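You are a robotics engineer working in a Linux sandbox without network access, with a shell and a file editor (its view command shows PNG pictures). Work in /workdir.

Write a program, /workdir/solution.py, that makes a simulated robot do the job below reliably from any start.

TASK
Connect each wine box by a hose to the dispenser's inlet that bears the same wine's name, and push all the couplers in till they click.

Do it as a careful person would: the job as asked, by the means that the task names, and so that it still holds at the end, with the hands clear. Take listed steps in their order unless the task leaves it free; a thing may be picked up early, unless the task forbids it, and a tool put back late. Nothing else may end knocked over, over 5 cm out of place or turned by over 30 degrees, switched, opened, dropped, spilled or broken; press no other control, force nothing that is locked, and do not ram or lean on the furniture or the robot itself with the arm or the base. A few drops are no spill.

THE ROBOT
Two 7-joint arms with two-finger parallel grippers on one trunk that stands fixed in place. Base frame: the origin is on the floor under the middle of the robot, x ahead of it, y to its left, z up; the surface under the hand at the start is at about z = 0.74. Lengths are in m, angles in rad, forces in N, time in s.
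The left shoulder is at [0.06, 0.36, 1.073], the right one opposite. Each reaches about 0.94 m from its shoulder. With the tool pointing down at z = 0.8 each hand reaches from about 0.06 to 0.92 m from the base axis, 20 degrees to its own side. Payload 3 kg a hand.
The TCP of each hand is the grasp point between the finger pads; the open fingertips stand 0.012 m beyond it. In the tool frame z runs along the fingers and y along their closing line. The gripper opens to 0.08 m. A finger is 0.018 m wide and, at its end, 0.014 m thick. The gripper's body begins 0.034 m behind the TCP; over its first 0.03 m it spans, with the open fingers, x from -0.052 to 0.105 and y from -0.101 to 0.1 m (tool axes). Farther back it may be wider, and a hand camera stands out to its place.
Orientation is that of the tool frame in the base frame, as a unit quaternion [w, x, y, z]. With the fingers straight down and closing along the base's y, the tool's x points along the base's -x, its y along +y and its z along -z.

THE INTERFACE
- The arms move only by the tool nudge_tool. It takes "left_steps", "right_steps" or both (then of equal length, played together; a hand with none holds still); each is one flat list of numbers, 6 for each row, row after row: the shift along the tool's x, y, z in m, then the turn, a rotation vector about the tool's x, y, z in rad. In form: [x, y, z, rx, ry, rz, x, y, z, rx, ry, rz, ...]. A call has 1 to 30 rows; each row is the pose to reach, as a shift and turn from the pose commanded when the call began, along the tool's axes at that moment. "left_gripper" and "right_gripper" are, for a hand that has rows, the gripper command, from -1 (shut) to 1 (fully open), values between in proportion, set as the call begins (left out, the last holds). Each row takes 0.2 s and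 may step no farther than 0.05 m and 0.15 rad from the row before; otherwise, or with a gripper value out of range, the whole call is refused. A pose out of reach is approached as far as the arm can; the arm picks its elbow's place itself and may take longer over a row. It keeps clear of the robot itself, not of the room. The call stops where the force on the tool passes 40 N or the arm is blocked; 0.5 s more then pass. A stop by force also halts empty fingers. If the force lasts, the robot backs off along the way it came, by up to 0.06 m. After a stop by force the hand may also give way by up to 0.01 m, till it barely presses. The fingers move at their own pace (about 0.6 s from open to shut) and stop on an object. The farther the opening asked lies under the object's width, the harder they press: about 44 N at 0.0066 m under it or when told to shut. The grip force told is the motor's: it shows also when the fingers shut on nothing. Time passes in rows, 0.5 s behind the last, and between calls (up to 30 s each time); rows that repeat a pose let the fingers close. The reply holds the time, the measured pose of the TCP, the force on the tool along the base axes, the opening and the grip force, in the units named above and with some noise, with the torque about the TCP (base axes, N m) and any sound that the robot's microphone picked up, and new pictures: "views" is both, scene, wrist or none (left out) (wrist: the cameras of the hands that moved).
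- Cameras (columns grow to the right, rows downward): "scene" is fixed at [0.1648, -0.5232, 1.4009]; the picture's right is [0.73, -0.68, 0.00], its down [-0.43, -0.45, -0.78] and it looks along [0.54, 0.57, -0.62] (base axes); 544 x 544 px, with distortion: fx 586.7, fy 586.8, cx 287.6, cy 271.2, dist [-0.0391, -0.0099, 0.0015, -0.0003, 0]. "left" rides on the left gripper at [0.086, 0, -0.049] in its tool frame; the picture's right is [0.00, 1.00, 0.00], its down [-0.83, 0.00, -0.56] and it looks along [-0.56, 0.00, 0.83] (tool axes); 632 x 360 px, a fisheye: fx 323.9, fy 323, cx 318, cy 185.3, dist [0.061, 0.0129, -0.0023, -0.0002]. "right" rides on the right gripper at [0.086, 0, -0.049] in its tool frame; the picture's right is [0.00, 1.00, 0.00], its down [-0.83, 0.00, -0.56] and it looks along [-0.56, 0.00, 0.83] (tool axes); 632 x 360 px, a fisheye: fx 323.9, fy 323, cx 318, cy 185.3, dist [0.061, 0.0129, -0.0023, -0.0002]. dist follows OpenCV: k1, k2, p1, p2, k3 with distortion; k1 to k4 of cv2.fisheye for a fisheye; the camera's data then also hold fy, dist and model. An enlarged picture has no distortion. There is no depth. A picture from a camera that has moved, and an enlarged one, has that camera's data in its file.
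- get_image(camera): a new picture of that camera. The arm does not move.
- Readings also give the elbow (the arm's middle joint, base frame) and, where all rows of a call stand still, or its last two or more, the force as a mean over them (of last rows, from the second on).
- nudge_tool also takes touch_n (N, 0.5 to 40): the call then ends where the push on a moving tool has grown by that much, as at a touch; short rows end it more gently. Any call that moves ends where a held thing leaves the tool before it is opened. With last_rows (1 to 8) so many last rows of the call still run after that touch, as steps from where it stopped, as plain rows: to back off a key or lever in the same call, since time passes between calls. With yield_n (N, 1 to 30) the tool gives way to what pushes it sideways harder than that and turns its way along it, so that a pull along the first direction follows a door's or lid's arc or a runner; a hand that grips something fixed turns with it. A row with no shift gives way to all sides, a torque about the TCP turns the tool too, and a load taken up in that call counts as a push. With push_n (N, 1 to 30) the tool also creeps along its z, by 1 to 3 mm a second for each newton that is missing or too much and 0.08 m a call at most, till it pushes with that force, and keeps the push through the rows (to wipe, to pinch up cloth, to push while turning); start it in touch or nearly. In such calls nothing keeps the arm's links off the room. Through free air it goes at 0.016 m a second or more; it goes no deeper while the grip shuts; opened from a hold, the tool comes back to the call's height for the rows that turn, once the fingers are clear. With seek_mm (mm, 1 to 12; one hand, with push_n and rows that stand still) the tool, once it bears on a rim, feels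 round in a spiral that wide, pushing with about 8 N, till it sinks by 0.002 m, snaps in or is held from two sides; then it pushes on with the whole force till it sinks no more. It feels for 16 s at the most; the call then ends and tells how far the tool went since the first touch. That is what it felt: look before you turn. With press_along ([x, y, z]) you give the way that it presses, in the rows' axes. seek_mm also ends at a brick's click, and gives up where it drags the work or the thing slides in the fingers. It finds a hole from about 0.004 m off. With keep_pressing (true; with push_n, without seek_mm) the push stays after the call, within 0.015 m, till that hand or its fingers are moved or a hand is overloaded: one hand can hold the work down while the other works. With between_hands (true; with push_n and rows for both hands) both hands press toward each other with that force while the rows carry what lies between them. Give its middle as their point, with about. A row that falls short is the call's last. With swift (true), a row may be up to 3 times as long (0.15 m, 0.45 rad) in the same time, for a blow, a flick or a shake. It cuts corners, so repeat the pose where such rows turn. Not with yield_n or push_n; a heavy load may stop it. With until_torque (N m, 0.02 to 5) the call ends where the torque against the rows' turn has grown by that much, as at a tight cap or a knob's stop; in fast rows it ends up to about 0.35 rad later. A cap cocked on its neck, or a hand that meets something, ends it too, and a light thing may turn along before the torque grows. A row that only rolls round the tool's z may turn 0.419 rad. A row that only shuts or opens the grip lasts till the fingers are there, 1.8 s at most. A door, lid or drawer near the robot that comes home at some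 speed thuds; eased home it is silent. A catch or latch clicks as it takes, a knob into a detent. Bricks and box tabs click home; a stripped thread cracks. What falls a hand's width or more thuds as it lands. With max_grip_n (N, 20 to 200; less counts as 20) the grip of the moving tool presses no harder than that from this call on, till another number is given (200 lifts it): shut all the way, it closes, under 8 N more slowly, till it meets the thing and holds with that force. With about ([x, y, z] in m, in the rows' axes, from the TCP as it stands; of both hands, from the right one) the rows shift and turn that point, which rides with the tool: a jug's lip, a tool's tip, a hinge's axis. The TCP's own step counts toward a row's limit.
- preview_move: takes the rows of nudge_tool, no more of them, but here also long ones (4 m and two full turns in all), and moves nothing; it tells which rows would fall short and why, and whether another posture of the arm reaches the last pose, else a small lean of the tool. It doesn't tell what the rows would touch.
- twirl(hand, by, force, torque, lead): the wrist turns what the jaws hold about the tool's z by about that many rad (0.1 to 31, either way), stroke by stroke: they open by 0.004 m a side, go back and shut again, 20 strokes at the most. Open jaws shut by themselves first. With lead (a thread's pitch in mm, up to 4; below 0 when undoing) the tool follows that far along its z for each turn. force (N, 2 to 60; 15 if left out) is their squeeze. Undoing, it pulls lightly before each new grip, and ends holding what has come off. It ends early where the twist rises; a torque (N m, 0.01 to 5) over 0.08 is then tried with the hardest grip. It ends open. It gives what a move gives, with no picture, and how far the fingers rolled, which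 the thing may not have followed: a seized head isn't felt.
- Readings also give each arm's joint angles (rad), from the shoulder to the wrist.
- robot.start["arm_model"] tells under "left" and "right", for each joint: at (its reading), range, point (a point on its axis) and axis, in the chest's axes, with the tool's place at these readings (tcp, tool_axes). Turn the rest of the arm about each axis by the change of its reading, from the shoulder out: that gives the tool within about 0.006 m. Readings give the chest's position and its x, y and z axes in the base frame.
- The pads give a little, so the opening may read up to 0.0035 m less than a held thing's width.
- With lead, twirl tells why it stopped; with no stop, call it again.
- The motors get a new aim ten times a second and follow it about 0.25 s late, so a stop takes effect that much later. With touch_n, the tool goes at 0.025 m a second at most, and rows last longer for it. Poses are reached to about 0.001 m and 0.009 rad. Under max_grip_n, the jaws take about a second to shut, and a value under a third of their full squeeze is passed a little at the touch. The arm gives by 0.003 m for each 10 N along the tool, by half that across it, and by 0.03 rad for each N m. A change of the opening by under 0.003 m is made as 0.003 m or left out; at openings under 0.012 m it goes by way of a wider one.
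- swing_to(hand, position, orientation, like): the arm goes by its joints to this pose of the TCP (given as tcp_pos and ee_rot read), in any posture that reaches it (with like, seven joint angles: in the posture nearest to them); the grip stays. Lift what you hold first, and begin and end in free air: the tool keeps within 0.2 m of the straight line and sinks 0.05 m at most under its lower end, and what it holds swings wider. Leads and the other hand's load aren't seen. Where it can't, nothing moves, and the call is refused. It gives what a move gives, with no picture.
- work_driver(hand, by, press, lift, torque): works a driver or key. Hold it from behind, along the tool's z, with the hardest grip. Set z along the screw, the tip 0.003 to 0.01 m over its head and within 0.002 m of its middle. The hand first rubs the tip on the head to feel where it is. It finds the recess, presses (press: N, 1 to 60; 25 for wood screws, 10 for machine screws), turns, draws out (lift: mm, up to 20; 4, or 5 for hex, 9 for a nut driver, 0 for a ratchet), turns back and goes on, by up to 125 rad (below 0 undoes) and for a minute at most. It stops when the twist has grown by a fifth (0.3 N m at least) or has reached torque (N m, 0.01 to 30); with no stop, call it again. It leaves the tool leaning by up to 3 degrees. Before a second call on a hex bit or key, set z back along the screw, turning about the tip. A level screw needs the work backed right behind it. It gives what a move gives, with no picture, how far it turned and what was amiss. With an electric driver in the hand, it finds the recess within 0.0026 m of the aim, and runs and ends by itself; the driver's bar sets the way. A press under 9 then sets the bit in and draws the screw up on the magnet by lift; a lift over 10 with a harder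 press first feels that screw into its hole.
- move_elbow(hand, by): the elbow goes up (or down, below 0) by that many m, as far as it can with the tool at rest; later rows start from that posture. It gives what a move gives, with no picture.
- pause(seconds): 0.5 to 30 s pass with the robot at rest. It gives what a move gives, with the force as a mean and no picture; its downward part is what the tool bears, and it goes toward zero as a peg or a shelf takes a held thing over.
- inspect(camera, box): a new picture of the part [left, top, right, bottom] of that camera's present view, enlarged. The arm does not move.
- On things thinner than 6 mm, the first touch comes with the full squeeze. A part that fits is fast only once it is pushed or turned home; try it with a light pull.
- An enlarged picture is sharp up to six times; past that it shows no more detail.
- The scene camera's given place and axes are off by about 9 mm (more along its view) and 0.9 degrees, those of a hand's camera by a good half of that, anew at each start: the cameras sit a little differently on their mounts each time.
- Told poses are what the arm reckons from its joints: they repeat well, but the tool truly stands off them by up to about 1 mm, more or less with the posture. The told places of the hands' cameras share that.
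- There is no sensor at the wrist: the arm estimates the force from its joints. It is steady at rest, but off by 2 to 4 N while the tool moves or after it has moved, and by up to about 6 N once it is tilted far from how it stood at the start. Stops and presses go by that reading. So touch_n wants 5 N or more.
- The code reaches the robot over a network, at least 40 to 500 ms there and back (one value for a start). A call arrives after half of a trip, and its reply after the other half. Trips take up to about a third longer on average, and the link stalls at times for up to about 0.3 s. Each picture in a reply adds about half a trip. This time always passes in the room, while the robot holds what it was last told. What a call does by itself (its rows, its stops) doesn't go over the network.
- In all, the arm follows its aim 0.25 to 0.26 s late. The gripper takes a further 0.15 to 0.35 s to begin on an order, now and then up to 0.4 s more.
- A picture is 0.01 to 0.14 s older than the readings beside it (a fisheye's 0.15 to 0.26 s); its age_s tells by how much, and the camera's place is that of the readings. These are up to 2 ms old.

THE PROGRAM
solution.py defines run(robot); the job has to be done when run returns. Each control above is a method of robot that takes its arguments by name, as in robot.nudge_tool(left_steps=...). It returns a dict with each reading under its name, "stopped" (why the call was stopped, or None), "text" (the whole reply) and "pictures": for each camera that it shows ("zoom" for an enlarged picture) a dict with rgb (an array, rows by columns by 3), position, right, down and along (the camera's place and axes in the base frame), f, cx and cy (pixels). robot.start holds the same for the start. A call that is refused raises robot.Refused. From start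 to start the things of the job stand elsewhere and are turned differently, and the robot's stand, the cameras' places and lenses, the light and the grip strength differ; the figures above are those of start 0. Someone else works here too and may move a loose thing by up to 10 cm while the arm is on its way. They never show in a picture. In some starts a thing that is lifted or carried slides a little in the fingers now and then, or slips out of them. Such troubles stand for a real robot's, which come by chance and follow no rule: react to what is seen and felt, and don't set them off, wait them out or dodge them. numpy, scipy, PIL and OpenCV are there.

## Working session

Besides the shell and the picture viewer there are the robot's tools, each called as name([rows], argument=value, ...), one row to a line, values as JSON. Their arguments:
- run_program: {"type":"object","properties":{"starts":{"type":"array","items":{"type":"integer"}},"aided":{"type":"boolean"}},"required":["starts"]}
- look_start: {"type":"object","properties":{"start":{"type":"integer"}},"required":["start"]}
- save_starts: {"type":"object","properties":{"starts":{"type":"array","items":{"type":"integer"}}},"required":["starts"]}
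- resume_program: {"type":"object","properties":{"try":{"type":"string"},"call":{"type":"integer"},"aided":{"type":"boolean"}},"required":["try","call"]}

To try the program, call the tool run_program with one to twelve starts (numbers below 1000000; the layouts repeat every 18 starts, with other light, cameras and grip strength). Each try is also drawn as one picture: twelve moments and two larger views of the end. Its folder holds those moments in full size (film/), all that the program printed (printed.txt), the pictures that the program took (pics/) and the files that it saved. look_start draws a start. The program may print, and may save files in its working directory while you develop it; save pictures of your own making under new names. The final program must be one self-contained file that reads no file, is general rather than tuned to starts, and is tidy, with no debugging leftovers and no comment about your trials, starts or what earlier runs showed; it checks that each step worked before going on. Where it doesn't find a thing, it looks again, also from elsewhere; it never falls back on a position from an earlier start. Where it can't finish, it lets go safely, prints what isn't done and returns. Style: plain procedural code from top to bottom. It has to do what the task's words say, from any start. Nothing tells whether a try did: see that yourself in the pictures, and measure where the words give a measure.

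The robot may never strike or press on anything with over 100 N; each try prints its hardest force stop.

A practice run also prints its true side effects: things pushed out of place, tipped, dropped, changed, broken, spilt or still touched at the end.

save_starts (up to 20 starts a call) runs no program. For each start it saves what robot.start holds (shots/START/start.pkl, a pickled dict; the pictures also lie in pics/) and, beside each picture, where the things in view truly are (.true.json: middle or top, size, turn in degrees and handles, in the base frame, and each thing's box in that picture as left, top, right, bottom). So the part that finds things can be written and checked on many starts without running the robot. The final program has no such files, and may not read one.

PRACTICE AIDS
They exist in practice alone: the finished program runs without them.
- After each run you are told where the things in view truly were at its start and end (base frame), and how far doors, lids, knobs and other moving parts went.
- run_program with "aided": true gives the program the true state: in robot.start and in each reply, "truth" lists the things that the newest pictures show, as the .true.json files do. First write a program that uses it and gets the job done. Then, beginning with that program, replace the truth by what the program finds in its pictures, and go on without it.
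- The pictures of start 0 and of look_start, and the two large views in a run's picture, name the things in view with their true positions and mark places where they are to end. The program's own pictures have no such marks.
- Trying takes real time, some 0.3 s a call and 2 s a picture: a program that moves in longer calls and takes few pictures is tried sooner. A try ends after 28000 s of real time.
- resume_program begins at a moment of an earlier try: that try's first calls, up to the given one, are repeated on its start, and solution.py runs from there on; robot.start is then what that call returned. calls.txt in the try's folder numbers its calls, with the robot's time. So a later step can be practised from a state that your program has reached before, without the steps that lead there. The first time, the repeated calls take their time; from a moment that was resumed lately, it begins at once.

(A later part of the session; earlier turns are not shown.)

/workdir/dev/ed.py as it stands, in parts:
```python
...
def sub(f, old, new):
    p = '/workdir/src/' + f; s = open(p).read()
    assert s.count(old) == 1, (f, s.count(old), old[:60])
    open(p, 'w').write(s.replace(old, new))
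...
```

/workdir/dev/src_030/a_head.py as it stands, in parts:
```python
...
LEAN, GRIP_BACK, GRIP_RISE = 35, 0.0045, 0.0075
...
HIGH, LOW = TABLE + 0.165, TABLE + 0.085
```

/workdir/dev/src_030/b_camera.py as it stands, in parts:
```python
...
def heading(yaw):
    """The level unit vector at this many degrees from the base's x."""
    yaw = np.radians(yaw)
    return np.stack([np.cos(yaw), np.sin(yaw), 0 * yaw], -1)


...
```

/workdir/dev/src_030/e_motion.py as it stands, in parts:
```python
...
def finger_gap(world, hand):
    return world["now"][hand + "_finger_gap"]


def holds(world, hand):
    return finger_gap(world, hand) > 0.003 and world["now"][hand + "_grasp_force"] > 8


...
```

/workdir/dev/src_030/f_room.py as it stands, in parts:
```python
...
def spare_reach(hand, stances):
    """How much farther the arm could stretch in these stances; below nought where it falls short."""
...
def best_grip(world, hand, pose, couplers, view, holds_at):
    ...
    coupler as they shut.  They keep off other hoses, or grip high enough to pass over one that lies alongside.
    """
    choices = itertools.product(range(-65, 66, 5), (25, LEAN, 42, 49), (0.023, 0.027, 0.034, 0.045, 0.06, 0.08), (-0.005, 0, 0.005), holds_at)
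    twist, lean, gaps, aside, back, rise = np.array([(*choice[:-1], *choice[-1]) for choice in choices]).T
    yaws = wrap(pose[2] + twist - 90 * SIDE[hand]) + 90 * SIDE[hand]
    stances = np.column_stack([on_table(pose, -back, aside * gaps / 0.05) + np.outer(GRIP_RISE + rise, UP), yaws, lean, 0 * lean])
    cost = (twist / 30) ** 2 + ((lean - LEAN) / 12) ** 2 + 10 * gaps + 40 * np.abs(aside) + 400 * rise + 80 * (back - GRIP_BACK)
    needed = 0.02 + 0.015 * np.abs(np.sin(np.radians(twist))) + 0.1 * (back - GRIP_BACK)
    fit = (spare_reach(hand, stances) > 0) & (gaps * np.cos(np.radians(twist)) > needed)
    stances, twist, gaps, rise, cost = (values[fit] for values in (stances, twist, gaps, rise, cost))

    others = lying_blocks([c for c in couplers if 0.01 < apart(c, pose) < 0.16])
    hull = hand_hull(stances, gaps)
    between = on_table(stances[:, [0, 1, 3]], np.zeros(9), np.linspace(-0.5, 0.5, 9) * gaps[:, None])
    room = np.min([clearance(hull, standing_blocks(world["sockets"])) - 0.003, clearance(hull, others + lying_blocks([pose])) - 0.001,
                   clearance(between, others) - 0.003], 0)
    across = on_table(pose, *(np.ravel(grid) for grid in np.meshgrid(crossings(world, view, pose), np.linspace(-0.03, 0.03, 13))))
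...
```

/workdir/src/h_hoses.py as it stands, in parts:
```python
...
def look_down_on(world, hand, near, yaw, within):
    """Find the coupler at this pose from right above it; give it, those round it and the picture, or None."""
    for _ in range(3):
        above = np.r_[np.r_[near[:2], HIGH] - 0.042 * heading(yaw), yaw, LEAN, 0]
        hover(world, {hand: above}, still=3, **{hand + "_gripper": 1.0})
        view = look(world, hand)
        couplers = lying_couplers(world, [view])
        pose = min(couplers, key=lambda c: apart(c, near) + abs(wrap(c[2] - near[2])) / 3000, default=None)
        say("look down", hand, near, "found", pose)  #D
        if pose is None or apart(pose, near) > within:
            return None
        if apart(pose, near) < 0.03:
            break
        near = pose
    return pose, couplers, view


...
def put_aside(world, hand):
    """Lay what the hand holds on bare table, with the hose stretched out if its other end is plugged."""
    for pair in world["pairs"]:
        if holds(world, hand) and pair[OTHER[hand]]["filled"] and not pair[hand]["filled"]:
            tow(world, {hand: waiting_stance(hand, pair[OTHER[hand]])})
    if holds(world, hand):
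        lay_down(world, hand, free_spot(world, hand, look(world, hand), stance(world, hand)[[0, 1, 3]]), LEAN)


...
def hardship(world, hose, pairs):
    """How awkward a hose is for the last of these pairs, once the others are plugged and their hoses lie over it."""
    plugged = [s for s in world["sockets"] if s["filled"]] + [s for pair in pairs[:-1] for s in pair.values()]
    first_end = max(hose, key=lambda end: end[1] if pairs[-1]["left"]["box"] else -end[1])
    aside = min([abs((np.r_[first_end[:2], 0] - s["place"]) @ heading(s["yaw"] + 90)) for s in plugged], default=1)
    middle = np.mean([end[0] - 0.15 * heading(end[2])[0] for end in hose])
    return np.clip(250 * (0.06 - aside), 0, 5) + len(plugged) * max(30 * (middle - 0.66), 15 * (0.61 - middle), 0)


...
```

View /tmp/m.png

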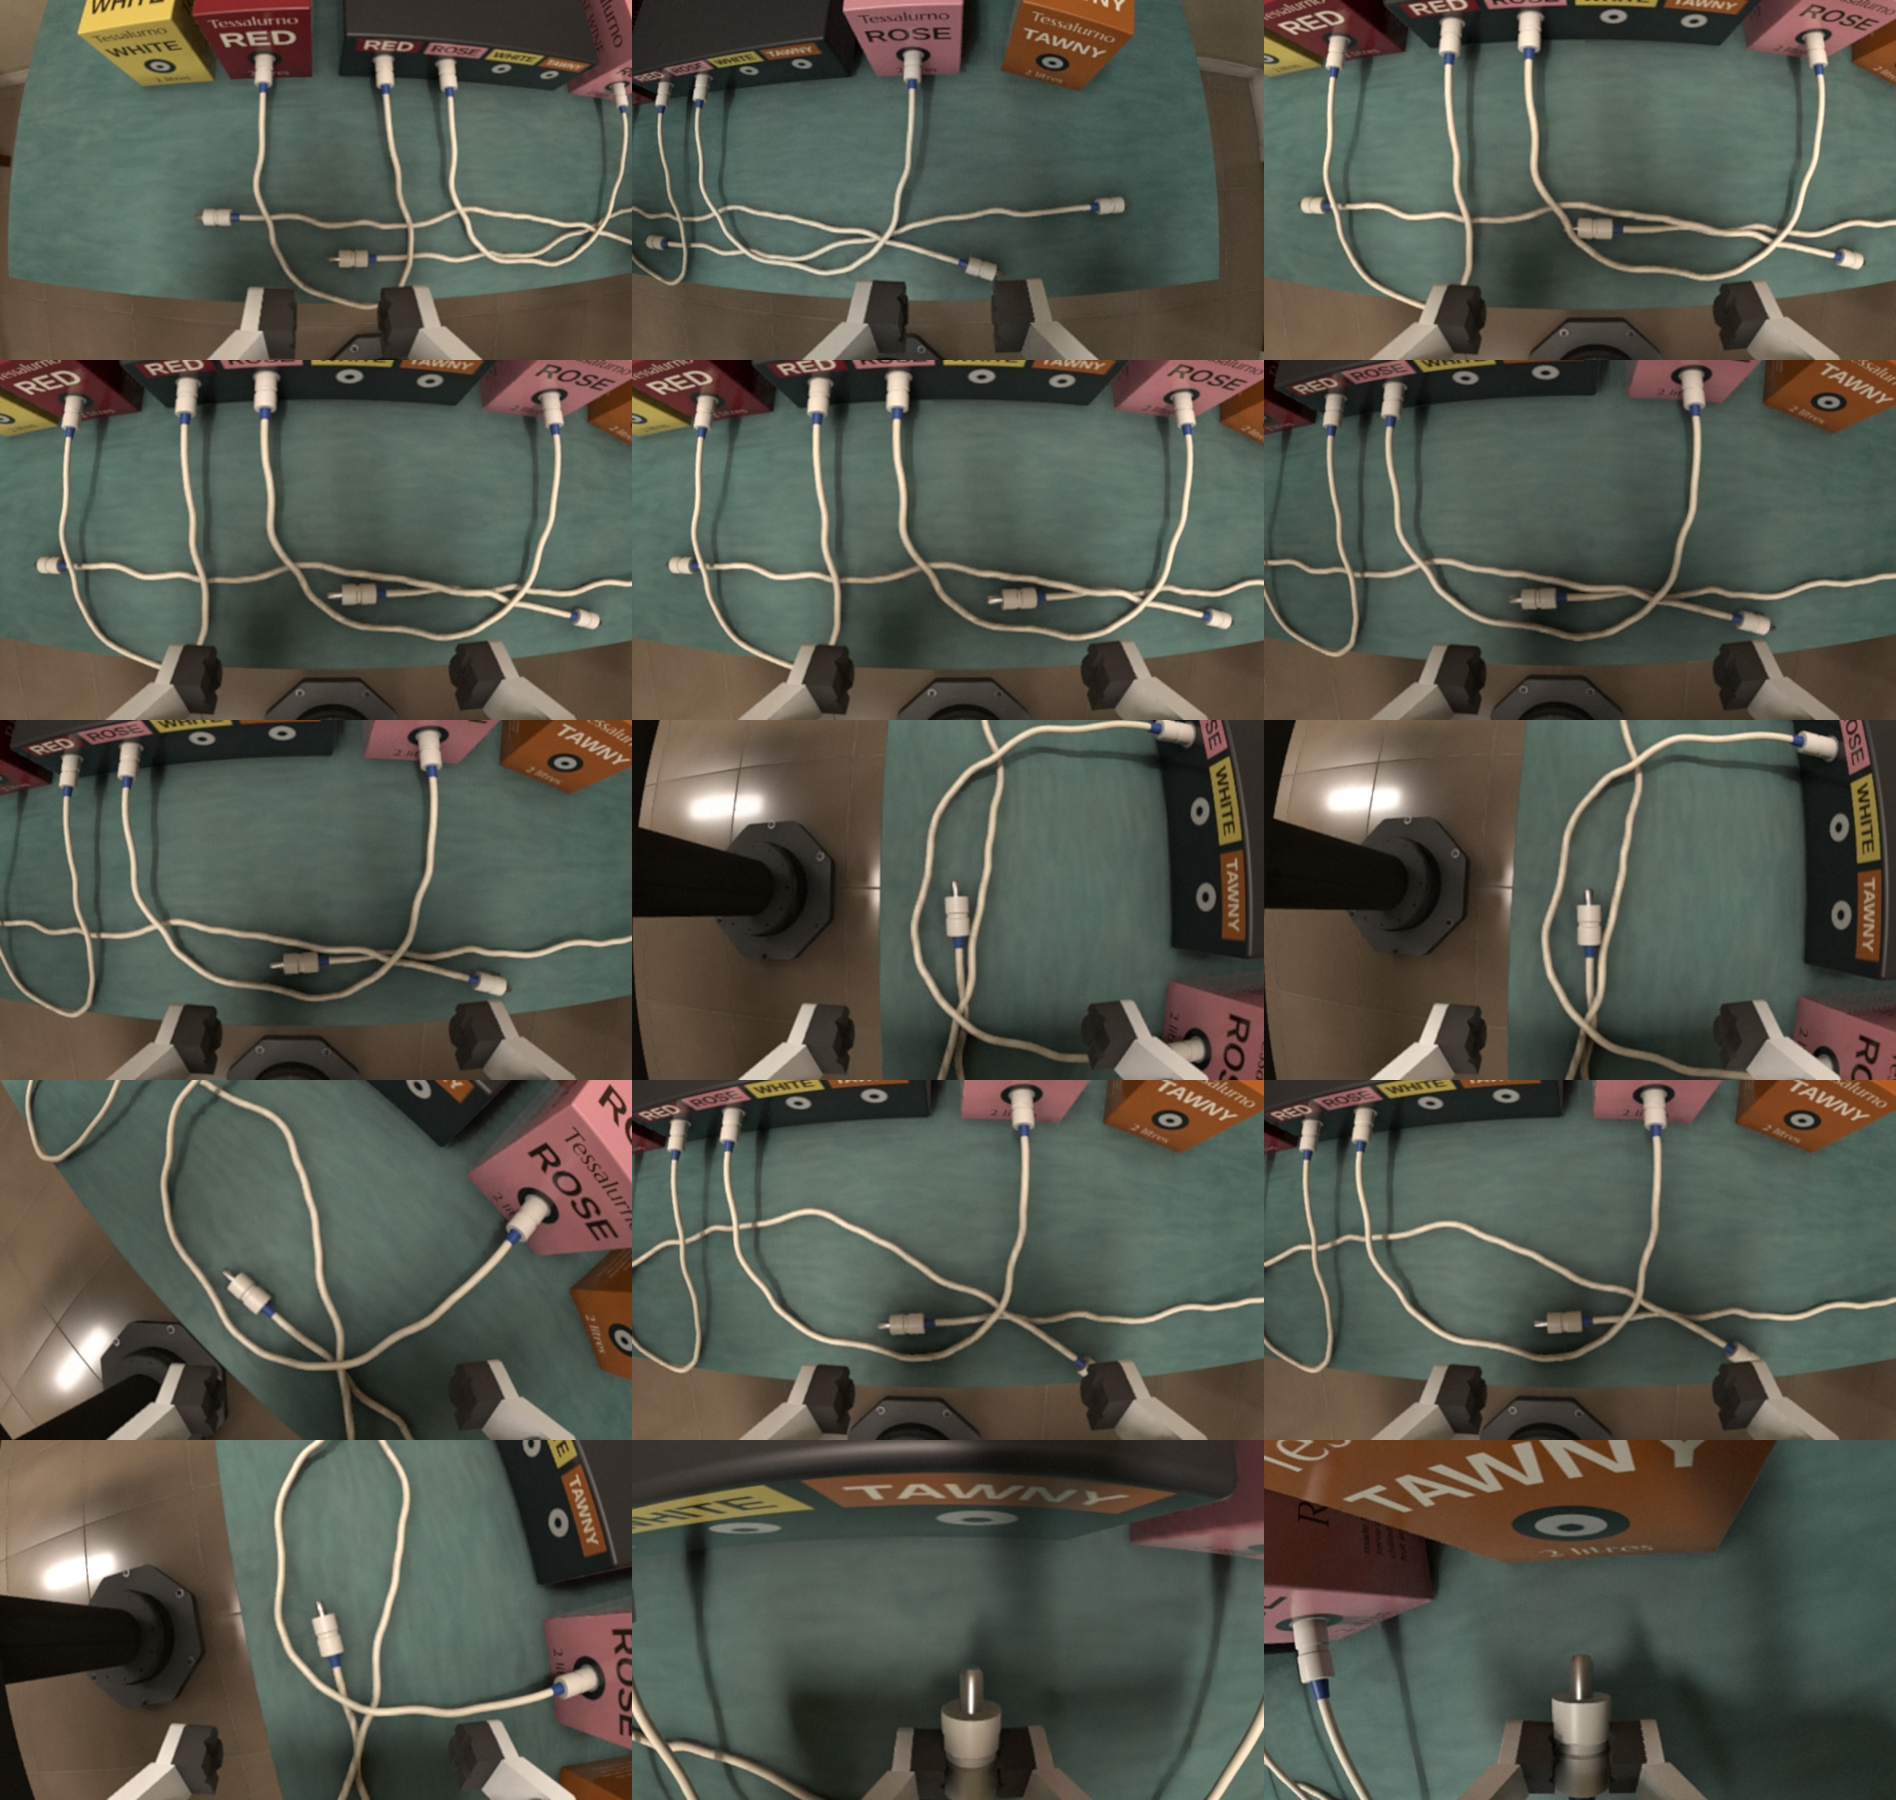

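```bash
cd /workdir && grep -ah "grip gap" runs/02[0-9]*/log.txt runs/03*/log.txt | awk '{print $4}' | sort | uniq -c; grep -a "short by" runs/02[6-9]*/log.txt runs/03*/log.txt | cut -c1-230 | head -40
```

```text
      1 0.004
      2 0.005
      4 0.031
      6 0.032
      5 0.034
      1 0.038
      1 0.040
runs/032_start118/log.txt:  437    ! left [[0.617 -0.085 0.907 92.8 34.9 -0.029]]  [] [far as the arm can: row 14 (row 14: the arm is stretched; short by 0.005 m and 0.052 rad)]
runs/032_start121/log.txt:  420    ! left [[0.595 -0.109 0.908 90.7 35.0 -0.296]]  [] [far as the arm can: row 14 (row 14: the arm is stretched; short by 0.004 m and 0.07 rad)]
runs/032_start121/log.txt:  422    ! left [[0.597 -0.092 0.906 92.1 34.9 -0.144]]  [] [far as the arm can: row 1 (row 1: joint 4 at its end (1 is at the shoulder); short by 0.019 m and 0.017 rad)]
runs/032_start121/log.txt:  423    ! left [[0.599 -0.090 0.880 92.0 35.2 0.132]]  [] [far as the arm can: row 2 (row 2: joint 4 at its end (1 is at the shoulder); short by 0.01 m and 0.0 rad)]
runs/032_start121/log.txt:  426    ! left [[0.598 -0.102 0.906 92.8 35.0 -0.133]]  [] [far as the arm can: row 1 (row 1: the arm is stretched; short by 0.009 m and 0.0 rad)]
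```

```bash
cd /workdir && cat > /tmp/e.py <<'EOF'
exec(open('/workdir/dev/ed.py').read())
f='h_hoses.py'
sub(f,'''        above = np.r_[np.r_[near[:2], HIGH] - 0.042 * heading(yaw), yaw, LEAN, 0]
''','''        choices = np.array([[*(np.r_[near[:2], HIGH] - back * heading(yaw)), yaw, LEAN, 0] for back in (0.042, 0.02, 0, -0.02)])
        above = choices[np.minimum(spare_reach(hand, choices), 0.005).argmax()]
''')
sub(f,'''            if holds(world, hand):
                near = free_spot''','''            if holds(world, hand) and finger_gap(world, hand) > 0.012:
                near = free_spot''')
sub(f,'''    return np.clip(250 * (0.06 - aside), 0, 5) + len(plugged) * max(30 * (middle - 0.66), 15 * (0.61 - middle), 0)
''','''    off_centre = max(30 * (middle - 0.66), 15 * (0.61 - middle), 40 * (0.585 - min(end[0] for end in hose)), 0)
    return np.clip(250 * (0.06 - aside), 0, 5) + len(plugged) * off_centre
''')
sub('f_room.py','''    fit = (spare_reach(hand, stances) > 0) & (gaps''','''    reach = spare_reach(hand, stances)
    cost += 100 * np.maximum(0.01 - reach, 0)
    fit = (reach > 0) & (gaps''')
EOF
python3 /tmp/e.py && ./build.sh dev
```

```text
1243 solution.py
```

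run_program(starts=[126,127,128,129,130,131,132,133,134,139,140])

```text
start 126: the program ran to its end; ended at 659 s after 312 calls; force stops 1, the hardest at 46 N; side effects: none; picture: runs/033_start126/film.png
truly, at the start (base frame, m): wine hose middle [0.581, -0.016, 0.744]; hose coupler middle [0.563, 0.28, 0.749], turned 4.0 degrees; hose coupler middle [0.6, -0.311, 0.749], turned 4.0 degrees; wine hose middle [0.636, 0.107, 0.744]; hose coupler middle [0.632, 0.404, 0.749], turned 1.0 degrees; hose coupler middle [0.64, -0.189, 0.749], turned 1.0 degrees; wine hose middle [0.719, 0.002, 0.744]; hose coupler middle [0.742, 0.297, 0.749], turned -4.0 degrees; hose coupler middle [0.678, -0.291, 0.749], turned -10.0 degrees; wine hose middle [0.725, 0.086, 0.747]; hose coupler middle [0.722, 0.373, 0.749], turned 177.0 degrees; rose wine box middle [0.838, -0.179, 0.807], turned -90.0 degrees; tawny wine box middle [0.86, -0.32, 0.807], turned -96.0 degrees; red wine box middle [0.875, 0.28, 0.807], turned -90.0 degrees; white wine box middle [0.867, 0.418, 0.807], turned -86.0 degrees
truly, at the end (base frame, m): wine hose middle [0.634, -0.041, 0.762]; hose coupler middle [0.776, 0.085, 0.79], turned -88.0 degrees; hose coupler middle [0.777, -0.179, 0.789], turned 96.0 degrees; wine hose middle [0.662, 0.215, 0.762]; hose coupler middle [0.776, 0.416, 0.79], turned -88.0 degrees; hose coupler middle [0.776, 0.015, 0.79], turned 90.0 degrees; wine hose middle [0.629, 0.198, 0.763]; hose coupler middle [0.778, 0.28, 0.79], turned -89.0 degrees; hose coupler middle [0.776, 0.154, 0.79], turned 104.0 degrees; wine hose middle [0.629, -0.18, 0.767]; hose coupler middle [0.776, -0.055, 0.79], turned -90.0 degrees; hose coupler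 middle [0.773, -0.312, 0.79], turned -96.0 degrees; rose wine box middle [0.876, -0.179, 0.807], turned -90.0 degrees; red wine box middle [0.876, 0.28, 0.807], turned -90.0 degrees; tawny wine box middle [0.872, -0.321, 0.807], turned -95.0 degrees; white wine box middle [0.874, 0.419, 0.807], turned -88.0 degrees
Done: every box is connected to its inlet, and each coupler has clicked.

start 127: the program ran to its end; ended at 827 s after 341 calls; force stops 0; side effects: none; picture: runs/033_start127/film.png
truly, at the start (base frame, m): wine hose middle [0.563, -0.006, 0.744]; hose coupler middle [0.565, 0.291, 0.749], turned 0.0 degrees; hose coupler middle [0.561, -0.302, 0.749], turned 0.0 degrees; wine hose middle [0.634, 0.071, 0.746]; hose coupler middle [0.584, 0.36, 0.749], turned 4.0 degrees; hose coupler middle [0.749, -0.2, 0.749], turned 24.0 degrees; wine hose middle [0.653, -0.055, 0.745]; hose coupler middle [0.699, 0.237, 0.749], turned -25.0 degrees; hose coupler middle [0.624, -0.35, 0.749], turned -6.0 degrees; wine hose middle [0.692, 0.047, 0.744]; hose coupler middle [0.645, 0.34, 0.749], turned 8.0 degrees; hose coupler middle [0.731, -0.247, 0.749], turned 8.0 degrees; white wine box middle [0.835, 0.377, 0.807], turned -83.0 degrees; red wine box middle [0.872, 0.232, 0.807], turned -91.0 degrees; rose wine box middle [0.858, -0.217, 0.807], turned -91.0 degrees; tawny wine box middle [0.86, -0.363, 0.807], turned -91.0 degrees
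truly, at the end (base frame, m): wine hose middle [0.625, 0.168, 0.764]; hose coupler middle [0.777, 0.231, 0.79], turned -90.0 degrees; hose coupler middle [0.776, 0.105, 0.79], turned 92.0 degrees; wine hose middle [0.633, -0.087, 0.765]; hose coupler middle [0.776, 0.035, 0.79], turned 63.0 degrees; hose coupler middle [0.777, -0.216, 0.79], turned 90.0 degrees; wine hose middle [0.634, -0.234, 0.762]; hose coupler middle [0.776, -0.105, 0.79], turned -86.0 degrees; hose coupler middle [0.777, -0.363, 0.79], turned 89.0 degrees; wine hose middle [0.661, 0.163, 0.763]; hose coupler middle [0.773, 0.372, 0.79], turned -84.0 degrees; hose coupler middle [0.776, -0.035, 0.79], turned 91.0 degrees; rose wine box middle [0.875, -0.217, 0.807], turned -91.0 degrees; red wine box middle [0.876, 0.231, 0.807], turned -90.0 degrees; tawny wine box middle [0.875, -0.364, 0.807], turned -91.0 degrees; white wine box middle [0.872, 0.382, 0.807], turned -84.0 degrees
Done: every box is connected to its inlet, and each coupler has clicked.

start 128: the program ran to its end; ended at 868 s after 428 calls; force stops 3, the hardest at 60 N; side effects: wine hose1 a on the floor; wine hose1 b on the floor; picture: runs/033_start128/film.png
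truly, at the start (base frame, m): wine hose middle [0.631, -0.181, 0.746]; hose coupler middle [0.768, 0.066, 0.749], turned -48.0 degrees; hose coupler middle [0.625, -0.463, 0.749], turned 16.0 degrees; wine hose middle [0.717, 0.085, 0.744]; hose coupler middle [0.695, 0.38, 0.749], turned 4.0 degrees; hose coupler middle [0.74, -0.21, 0.749], turned 4.0 degrees; wine hose middle [0.671, -0.136, 0.746]; hose coupler middle [0.639, 0.159, 0.749], turned 5.0 degrees; hose coupler middle [0.688, -0.432, 0.749], turned -2.0 degrees; wine hose middle [0.627, -0.015, 0.745]; hose coupler middle [0.646, 0.277, 0.749], turned 5.0 degrees; hose coupler middle [0.524, -0.284, 0.749], turned -39.0 degrees; rose wine box middle [0.868, -0.274, 0.807], turned -89.0 degrees; white wine box middle [0.84, 0.317, 0.807], turned -75.0 degrees; tawny wine box middle [0.868, -0.402, 0.807], turned -86.0 degrees; red wine box middle [0.875, 0.18, 0.807], turned -90.0 degrees
truly, at the end (base frame, m): wine hose middle [0.731, 0.015, 0.763]; hose coupler middle [0.809, 0.115, 0.75], turned -66.0 degrees; hose coupler middle [0.779, -0.195, 0.749], turned -7.0 degrees; hose coupler middle [0.312, -0.541, 0.01], turned 64.0 degrees; wine hose middle [0.635, -0.149, 0.762]; hose coupler middle [0.776, -0.015, 0.79], turned -87.0 degrees; hose coupler middle [0.777, -0.273, 0.79], turned 94.0 degrees; wine hose middle [0.627, 0.135, 0.765]; hose coupler middle [0.777, 0.18, 0.79], turned -89.0 degrees; hose coupler middle [0.776, 0.054, 0.79], turned 92.0 degrees; red wine box middle [0.876, 0.18, 0.807], turned -90.0 degrees; rose wine box middle [0.876, -0.273, 0.807], turned -90.0 degrees; white wine box middle [0.866, 0.319, 0.807], turned -79.0 degrees; tawny wine box middle [0.868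, -0.402, 0.807], turned -86.0 degrees
Not done: the box at y = -0.41 m is not connected to its inlet.
Not done: the box at y = 0.30 m is not connected to its inlet.

start 129: the program ran to its end; ended at 670 s after 317 calls; force stops 0; side effects: none; picture: runs/033_start129/film.png
truly, at the start (base frame, m): wine hose middle [0.586, -0.004, 0.745]; hose coupler middle [0.602, 0.291, 0.749], turned -8.0 degrees; hose coupler middle [0.596, -0.299, 0.749], turned 2.0 degrees; wine hose middle [0.582, 0.071, 0.746]; hose coupler middle [0.575, 0.365, 0.749], turned -3.0 degrees; hose coupler middle [0.648, -0.216, 0.749], turned 20.0 degrees; wine hose middle [0.668, 0.04, 0.744]; hose coupler middle [0.675, 0.337, 0.749], turned -1.0 degrees; hose coupler middle [0.666, -0.257, 0.749], turned 2.0 degrees; wine hose middle [0.701, 0.111, 0.744]; hose coupler middle [0.694, 0.408, 0.749], turned 1.0 degrees; hose coupler middle [0.708, -0.185, 0.749], turned 1.0 degrees; rose wine box middle [0.87, -0.175, 0.807], turned -90.0 degrees; tawny wine box middle [0.817, -0.323, 0.807], turned -98.0 degrees; white wine box middle [0.844, 0.432, 0.807], turned -60.0 degrees; red wine box middle [0.868, 0.271, 0.807], turned -86.0 degrees
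truly, at the end (base frame, m): wine hose middle [0.633, -0.037, 0.764]; hose coupler middle [0.776, 0.085, 0.79], turned -88.0 degrees; hose coupler middle [0.777, -0.175, 0.79], turned 92.0 degrees; wine hose middle [0.655, 0.203, 0.762]; hose coupler middle [0.772, 0.415, 0.79], turned -69.0 degrees; hose coupler middle [0.776, 0.015, 0.79], turned 92.0 degrees; wine hose middle [0.632, -0.182, 0.762]; hose coupler middle [0.776, -0.055, 0.79], turned -88.0 degrees; hose coupler middle [0.772, -0.317, 0.79], turned 81.0 degrees; wine hose middle [0.626, 0.189, 0.764]; hose coupler middle [0.775, 0.265, 0.79], turned -85.0 degrees; hose coupler middle [0.776, 0.154, 0.79], turned 102.0 degrees; red wine box middle [0.873, 0.271, 0.807], turned -86.0 degrees; rose wine box middle [0.876, -0.175, 0.807], turned -90.0 degrees; tawny wine box middle [0.87, -0.33, 0.807], turned -98.0 degrees; white wine box middle [0.864, 0.45, 0.807], turned -69.0 degrees
Done: every box is connected to its inlet, and each coupler has clicked.

start 130: the program ran to its end; ended at 846 s after 410 calls; force stops 0; side effects: none; picture: runs/033_start130/film.png
truly, at the start (base frame, m): wine hose middle [0.579, -0.028, 0.744]; hose coupler middle [0.594, 0.269, 0.749], turned -3.0 degrees; hose coupler middle [0.565, -0.324, 0.749], turned -3.0 degrees; wine hose middle [0.61, 0.112, 0.745]; hose coupler middle [0.612, 0.409, 0.749], turned 2.0 degrees; hose coupler middle [0.64, -0.182, 0.749], turned 2.0 degrees; wine hose middle [0.645, -0.022, 0.744]; hose coupler middle [0.648, 0.27, 0.749], turned 9.0 degrees; hose coupler middle [0.615, -0.314, 0.749], turned 0.0 degrees; wine hose middle [0.748, 0.15, 0.744]; hose coupler middle [0.743, 0.447,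 0.749], turned 1.0 degrees; hose coupler middle [0.754, -0.146, 0.749], turned 1.0 degrees; rose wine box middle [0.866, -0.187, 0.807], turned -90.0 degrees; tawny wine box middle [0.842, -0.314, 0.807], turned -92.0 degrees
truly, at the end (base frame, m): wine hose middle [0.634, -0.045, 0.764]; hose coupler middle [0.776, 0.085, 0.79], turned -87.0 degrees; hose coupler middle [0.777, -0.186, 0.79], turned 91.0 degrees; wine hose middle [0.634, -0.174, 0.764]; hose coupler middle [0.776, -0.055, 0.79], turned 86.0 degrees; hose coupler middle [0.776, -0.312, 0.79], turned 88.0 degrees; wine hose middle [0.658, 0.214, 0.773]; hose coupler middle [0.775, 0.41, 0.79], turned -93.0 degrees; hose coupler middle [0.776, 0.015, 0.79], turned 89.0 degrees; wine hose middle [0.625, 0.214, 0.762]; hose coupler middle [0.774, 0.28, 0.79], turned -91.0 degrees; hose coupler middle [0.776, 0.154, 0.79], turned -98.0 degrees; red wine box middle [0.873, 0.272, 0.807], turned -94.0 degrees; rose wine box middle [0.875, -0.187, 0.807], turned -91.0 degrees; tawny wine box middle [0.874, -0.315, 0.807], turned -92.0 degrees; white wine box middle [0.874, 0.405, 0.807], turned -93.0 degrees
Done: every box is connected to its inlet, and each coupler has clicked.

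start 131: the program ran to its end; ended at 1056 s after 445 calls; force stops 1, the hardest at 40 N; side effects: none; picture: runs/033_start131/film.png
truly, at the start (base frame, m): wine hose middle [0.577, -0.09, 0.744]; hose coupler middle [0.585, 0.206, 0.749], turned -1.0 degrees; hose coupler middle [0.569, -0.386, 0.749], turned -1.0 degrees; wine hose middle [0.613, 0.0, 0.744]; hose coupler middle [0.598, 0.296, 0.749], turned 3.0 degrees; hose coupler middle [0.628, -0.296, 0.749], turned 3.0 degrees; wine hose middle [0.713, -0.107, 0.744]; hose coupler middle [0.664, 0.182, 0.749], turned 14.0 degrees; hose coupler middle [0.679, -0.394, 0.749], turned -23.0 degrees; wine hose middle [0.69, -0.087, 0.745]; hose coupler middle [0.729, 0.207, 0.749], turned -6.0 degrees; hose coupler middle [0.638, -0.379, 0.749], turned -12.0 degrees; red wine box middle [0.85, 0.17, 0.807], turned -92.0 degrees; white wine box middle [0.855, 0.318, 0.807], turned -78.0 degrees; rose wine box middle [0.849, -0.271, 0.807], turned -86.0 degrees
truly, at the end (base frame, m): wine hose middle [0.633, -0.138, 0.763]; hose coupler middle [0.776, -0.015, 0.79], turned -89.0 degrees; hose coupler middle [0.775, -0.271, 0.79], turned 97.0 degrees; wine hose middle [0.637, -0.27, 0.763]; hose coupler middle [0.776, -0.155, 0.79], turned 79.0 degrees; hose coupler middle [0.777, -0.41, 0.79], turned 91.0 degrees; wine hose middle [0.632, 0.087, 0.762]; hose coupler middle [0.777, 0.167, 0.79], turned -88.0 degrees; hose coupler middle [0.776, 0.054, 0.79], turned 97.0 degrees; wine hose middle [0.651, 0.1, 0.764]; hose coupler middle [0.772, 0.302, 0.79], turned -80.0 degrees; hose coupler middle [0.776, -0.085, 0.79], turned 112.0 degrees; rose wine box middle [0.874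, -0.267, 0.807], turned -88.0 degrees; red wine box middle [0.876, 0.167, 0.807], turned -90.0 degrees; white wine box middle [0.869, 0.32, 0.807], turned -80.0 degrees; tawny wine box middle [0.876, -0.41, 0.807], turned -90.0 degrees
Done: every box is connected to its inlet, and each coupler has clicked.

start 132: the program ran to its end; ended at 684 s after 303 calls; force stops 1, the hardest at 42 N; side effects: none; picture: runs/033_start132/film.png
truly, at the start (base frame, m): wine hose middle [0.594, 0.006, 0.744]; hose coupler middle [0.596, 0.302, 0.749], turned 0.0 degrees; hose coupler middle [0.591, -0.291, 0.749], turned 0.0 degrees; wine hose middle [0.648, 0.108, 0.744]; hose coupler middle [0.664, 0.404, 0.749], turned -3.0 degrees; hose coupler middle [0.634, -0.188, 0.749], turned -3.0 degrees; wine hose middle [0.662, 0.033, 0.744]; hose coupler middle [0.673, 0.329, 0.749], turned -2.0 degrees; hose coupler middle [0.652, -0.264, 0.749], turned -2.0 degrees; wine hose middle [0.721, 0.11, 0.744]; hose coupler middle [0.708, 0.406, 0.749], turned 2.0 degrees; hose coupler middle [0.734, -0.186, 0.749], turned 2.0 degrees; tawny wine box middle [0.826, -0.315, 0.807], turned -92.0 degrees; rose wine box middle [0.85, -0.175, 0.807], turned -87.0 degrees; red wine box middle [0.863, 0.28, 0.807], turned -90.0 degrees; white wine box middle [0.843, 0.409, 0.807], turned -84.0 degrees
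truly, at the end (base frame, m): wine hose middle [0.633, -0.037, 0.763]; hose coupler middle [0.776, 0.085, 0.79], turned -89.0 degrees; hose coupler middle [0.777, -0.171, 0.79], turned 94.0 degrees; wine hose middle [0.656, 0.207, 0.762]; hose coupler middle [0.774, 0.403, 0.79], turned -85.0 degrees; hose coupler middle [0.776, 0.015, 0.79], turned 91.0 degrees; wine hose middle [0.635, -0.189, 0.762]; hose coupler middle [0.776, -0.055, 0.79], turned -89.0 degrees; hose coupler middle [0.777, -0.315, 0.79], turned 89.0 degrees; wine hose middle [0.627, 0.202, 0.765]; hose coupler middle [0.777, 0.281, 0.79], turned -89.0 degrees; hose coupler middle [0.776, 0.154, 0.79], turned -91.0 degrees; rose wine box middle [0.876, -0.171, 0.807], turned -90.0 degrees; red wine box middle [0.876, 0.281, 0.807], turned -90.0 degrees; tawny wine box middle [0.875, -0.317, 0.807], turned -91.0 degrees; white wine box middle [0.872, 0.412, 0.807], turned -85.0 degrees
Done: every box is connected to its inlet, and each coupler has clicked.

start 133: the program ran to its end; ended at 849 s after 376 calls; force stops 0; side effects: none; picture: runs/033_start133/film.png
truly, at the start (base frame, m): wine hose middle [0.566, 0.055, 0.744]; hose coupler middle [0.575, 0.352, 0.749], turned -2.0 degrees; hose coupler middle [0.557, -0.241, 0.749], turned -2.0 degrees; wine hose middle [0.661, -0.022, 0.744]; hose coupler middle [0.612, 0.27, 0.749], turned 9.0 degrees; hose coupler middle [0.713, -0.314, 0.749], turned 5.0 degrees; wine hose middle [0.677, -0.066, 0.746]; hose coupler middle [0.689, 0.229, 0.749], turned 5.0 degrees; hose coupler middle [0.652, -0.361, 0.749], turned -2.0 degrees; wine hose middle [0.713, 0.159, 0.744]; hose coupler middle [0.708,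 0.456, 0.749], turned 1.0 degrees; hose coupler middle [0.717, -0.137, 0.749], turned 1.0 degrees; tawny wine box middle [0.847, -0.298, 0.807], turned -89.0 degrees; rose wine box middle [0.875, -0.18, 0.807], turned -90.0 degrees
truly, at the end (base frame, m): wine hose middle [0.634, -0.038, 0.764]; hose coupler middle [0.776, 0.085, 0.789], turned -85.0 degrees; hose coupler middle [0.777, -0.18, 0.79], turned 92.0 degrees; wine hose middle [0.633, -0.169, 0.762]; hose coupler middle [0.776, -0.055, 0.79], turned -88.0 degrees; hose coupler middle [0.777, -0.296, 0.79], turned 95.0 degrees; wine hose middle [0.66, 0.216, 0.773]; hose coupler middle [0.778, 0.418, 0.79], turned -91.0 degrees; hose coupler middle [0.776, 0.015, 0.79], turned 90.0 degrees; wine hose middle [0.627, 0.205, 0.762]; hose coupler middle [0.778, 0.282, 0.79], turned -88.0 degrees; hose coupler middle [0.776, 0.155, 0.79], turned 99.0 degrees; rose wine box middle [0.876, -0.18, 0.807], turned -90.0 degrees; red wine box middle [0.876, 0.282, 0.807], turned -90.0 degrees; tawny wine box middle [0.876, -0.296, 0.807], turned -90.0 degrees; white wine box middle [0.876, 0.418, 0.807], turned -90.0 degrees
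Done: every box is connected to its inlet, and each coupler has clicked.

start 134: the program ran to its end; ended at 880 s after 410 calls; force stops 1, the hardest at 85 N; side effects: wine hose3 a on the floor; wine hose3 b on the floor; picture: runs/033_start134/film.png
truly, at the start (base frame, m): wine hose middle [0.613, -0.056, 0.744]; hose coupler middle [0.579, 0.239, 0.749], turned 7.0 degrees; hose coupler middle [0.65, -0.35, 0.749], turned 8.0 degrees; wine hose middle [0.645, 0.142, 0.744]; hose coupler middle [0.641, 0.438, 0.749], turned 0.0 degrees; hose coupler middle [0.674, -0.153, 0.749], turned 12.0 degrees; wine hose middle [0.72, -0.015, 0.745]; hose coupler middle [0.678, 0.276, 0.749], turned 18.0 degrees; hose coupler middle [0.726, -0.31, 0.749], turned 1.0 degrees; wine hose middle [0.74, 0.099, 0.745]; hose coupler middle [0.742, 0.396, 0.749], turned 1.0 degrees; hose coupler middle [0.75, -0.196, 0.749], turned 4.0 degrees; red wine box middle [0.853, 0.265, 0.807], turned -90.0 degrees; white wine box middle [0.875, 0.41, 0.807], turned -90.0 degrees; tawny wine box middle [0.847, -0.311, 0.807], turned -90.0 degrees; rose wine box middle [0.875, -0.18, 0.807], turned -90.0 degrees
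truly, at the end (base frame, m): wine hose middle [0.634, -0.043, 0.762]; hose coupler middle [0.776, 0.085, 0.79], turned -85.0 degrees; hose coupler middle [0.777, -0.18, 0.79], turned 93.0 degrees; wine hose middle [0.634, -0.177, 0.764]; hose coupler middle [0.776, -0.055, 0.79], turned -88.0 degrees; hose coupler middle [0.777, -0.311, 0.79], turned 87.0 degrees; wine hose middle [0.627, 0.216, 0.764]; hose coupler middle [0.777, 0.265, 0.789], turned -84.0 degrees; hose coupler middle [0.776, 0.154, 0.79], turned 97.0 degrees; red wine box middle [0.876, 0.265, 0.807], turned -90.0 degrees; rose wine box middle [0.876, -0.18, 0.807], turned -90.0 degrees; tawny wine box middle [0.876, -0.31, 0.807], turned -90.0 degrees; white wine box middle [0.875, 0.41, 0.807], turned -90.0 degrees
Not done: the box at y = 0.41 m is not connected to its inlet.

start 139: the program ran to its end; ended at 728 s after 307 calls; force stops 0; side effects: none; picture: runs/033_start139/film.png
truly, at the start (base frame, m): wine hose middle [0.6, -0.106, 0.744]; hose coupler middle [0.582, 0.188, 0.749], turned -1.0 degrees; hose coupler middle [0.633, -0.4, 0.749], turned 3.0 degrees; wine hose middle [0.615, 0.04, 0.745]; hose coupler middle [0.629, 0.335, 0.749], turned -1.0 degrees; hose coupler middle [0.567, -0.251, 0.749], turned -27.0 degrees; wine hose middle [0.672, 0.03, 0.744]; hose coupler middle [0.672, 0.326, 0.749], turned 0.0 degrees; hose coupler middle [0.672, -0.267, 0.749], turned 0.0 degrees; wine hose middle [0.703, 0.103, 0.744]; hose coupler middle [0.7, 0.399, 0.749], turned 0.0 degrees; hose coupler middle [0.705, -0.194, 0.749], turned 0.0 degrees; rose wine box middle [0.858, -0.181, 0.807], turned -89.0 degrees; tawny wine box middle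 [0.839, -0.344, 0.807], turned -108.0 degrees
truly, at the end (base frame, m): wine hose middle [0.634, -0.039, 0.764]; hose coupler middle [0.776, 0.085, 0.79], turned 39.0 degrees; hose coupler middle [0.777, -0.179, 0.79], turned 94.0 degrees; wine hose middle [0.659, 0.211, 0.767]; hose coupler middle [0.778, 0.398, 0.79], turned 90.0 degrees; hose coupler middle [0.776, 0.015, 0.79], turned 90.0 degrees; wine hose middle [0.632, -0.178, 0.762]; hose coupler middle [0.776, -0.055, 0.79], turned -89.0 degrees; hose coupler middle [0.771, -0.325, 0.79], turned 79.0 degrees; wine hose middle [0.627, 0.199, 0.764]; hose coupler middle [0.777, 0.279, 0.79], turned -89.0 degrees; hose coupler middle [0.776, 0.154, 0.79], turned 108.0 degrees; rose wine box middle [0.876, -0.179, 0.807], turned -90.0 degrees; red wine box middle [0.876, 0.279, 0.807], turned -90.0 degrees; tawny wine box middle [0.866, -0.348, 0.807], turned -104.0 degrees; white wine box middle [0.876, 0.398, 0.807], turned -90.0 degrees
Done: every box is connected to its inlet, and each coupler has clicked.

start 140: the program ran to its end; ended at 669 s after 284 calls; force stops 1, the hardest at 43 N; side effects: none; picture: runs/033_start140/film.png
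truly, at the start (base frame, m): wine hose middle [0.563, 0.081, 0.744]; hose coupler middle [0.565, 0.378, 0.749], turned 0.0 degrees; hose coupler middle [0.561, -0.215, 0.749], turned 0.0 degrees; wine hose middle [0.605, -0.036, 0.744]; hose coupler middle [0.63, 0.259, 0.749], turned -5.0 degrees; hose coupler middle [0.581, -0.332, 0.749], turned -5.0 degrees; wine hose middle [0.66, -0.08, 0.744]; hose coupler middle [0.681, 0.216, 0.749], turned -4.0 degrees; hose coupler middle [0.639, -0.376, 0.749], turned -4.0 degrees; wine hose middle [0.699, 0.061, 0.744]; hose coupler middle [0.708, 0.358, 0.749], turned -2.0 degrees; hose coupler middle [0.689, -0.235, 0.749], turned -2.0 degrees; red wine box middle [0.831, 0.273, 0.807], turned -87.0 degrees; white wine box middle [0.833, 0.405, 0.807], turned -89.0 degrees
truly, at the end (base frame, m): wine hose middle [0.624, 0.215, 0.763]; hose coupler middle [0.776, 0.27, 0.79], turned -87.0 degrees; hose coupler middle [0.776, 0.155, 0.79], turned -167.0 degrees; wine hose middle [0.634, -0.182, 0.763]; hose coupler middle [0.776, -0.055, 0.79], turned -87.0 degrees; hose coupler middle [0.775, -0.311, 0.79], turned 92.0 degrees; wine hose middle [0.658, 0.21, 0.768]; hose coupler middle [0.778, 0.405, 0.79], turned -90.0 degrees; hose coupler middle [0.776, 0.015, 0.79], turned 94.0 degrees; wine hose middle [0.635, -0.056, 0.764]; hose coupler middle [0.776, 0.085, 0.79], turned -87.0 degrees; hose coupler middle [0.777, -0.186, 0.79], turned 93.0 degrees; rose wine box middle [0.876, -0.186, 0.807], turned -90.0 degrees; red wine box middle [0.874, 0.274, 0.807], turned -88.0 degrees; tawny wine box middle [0.874, -0.306, 0.807], turned -88.0 degrees; white wine box middle [0.876, 0.405, 0.807], turned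 -90.0 degrees
Done: every box is connected to its inlet, and each coupler has clicked.
```

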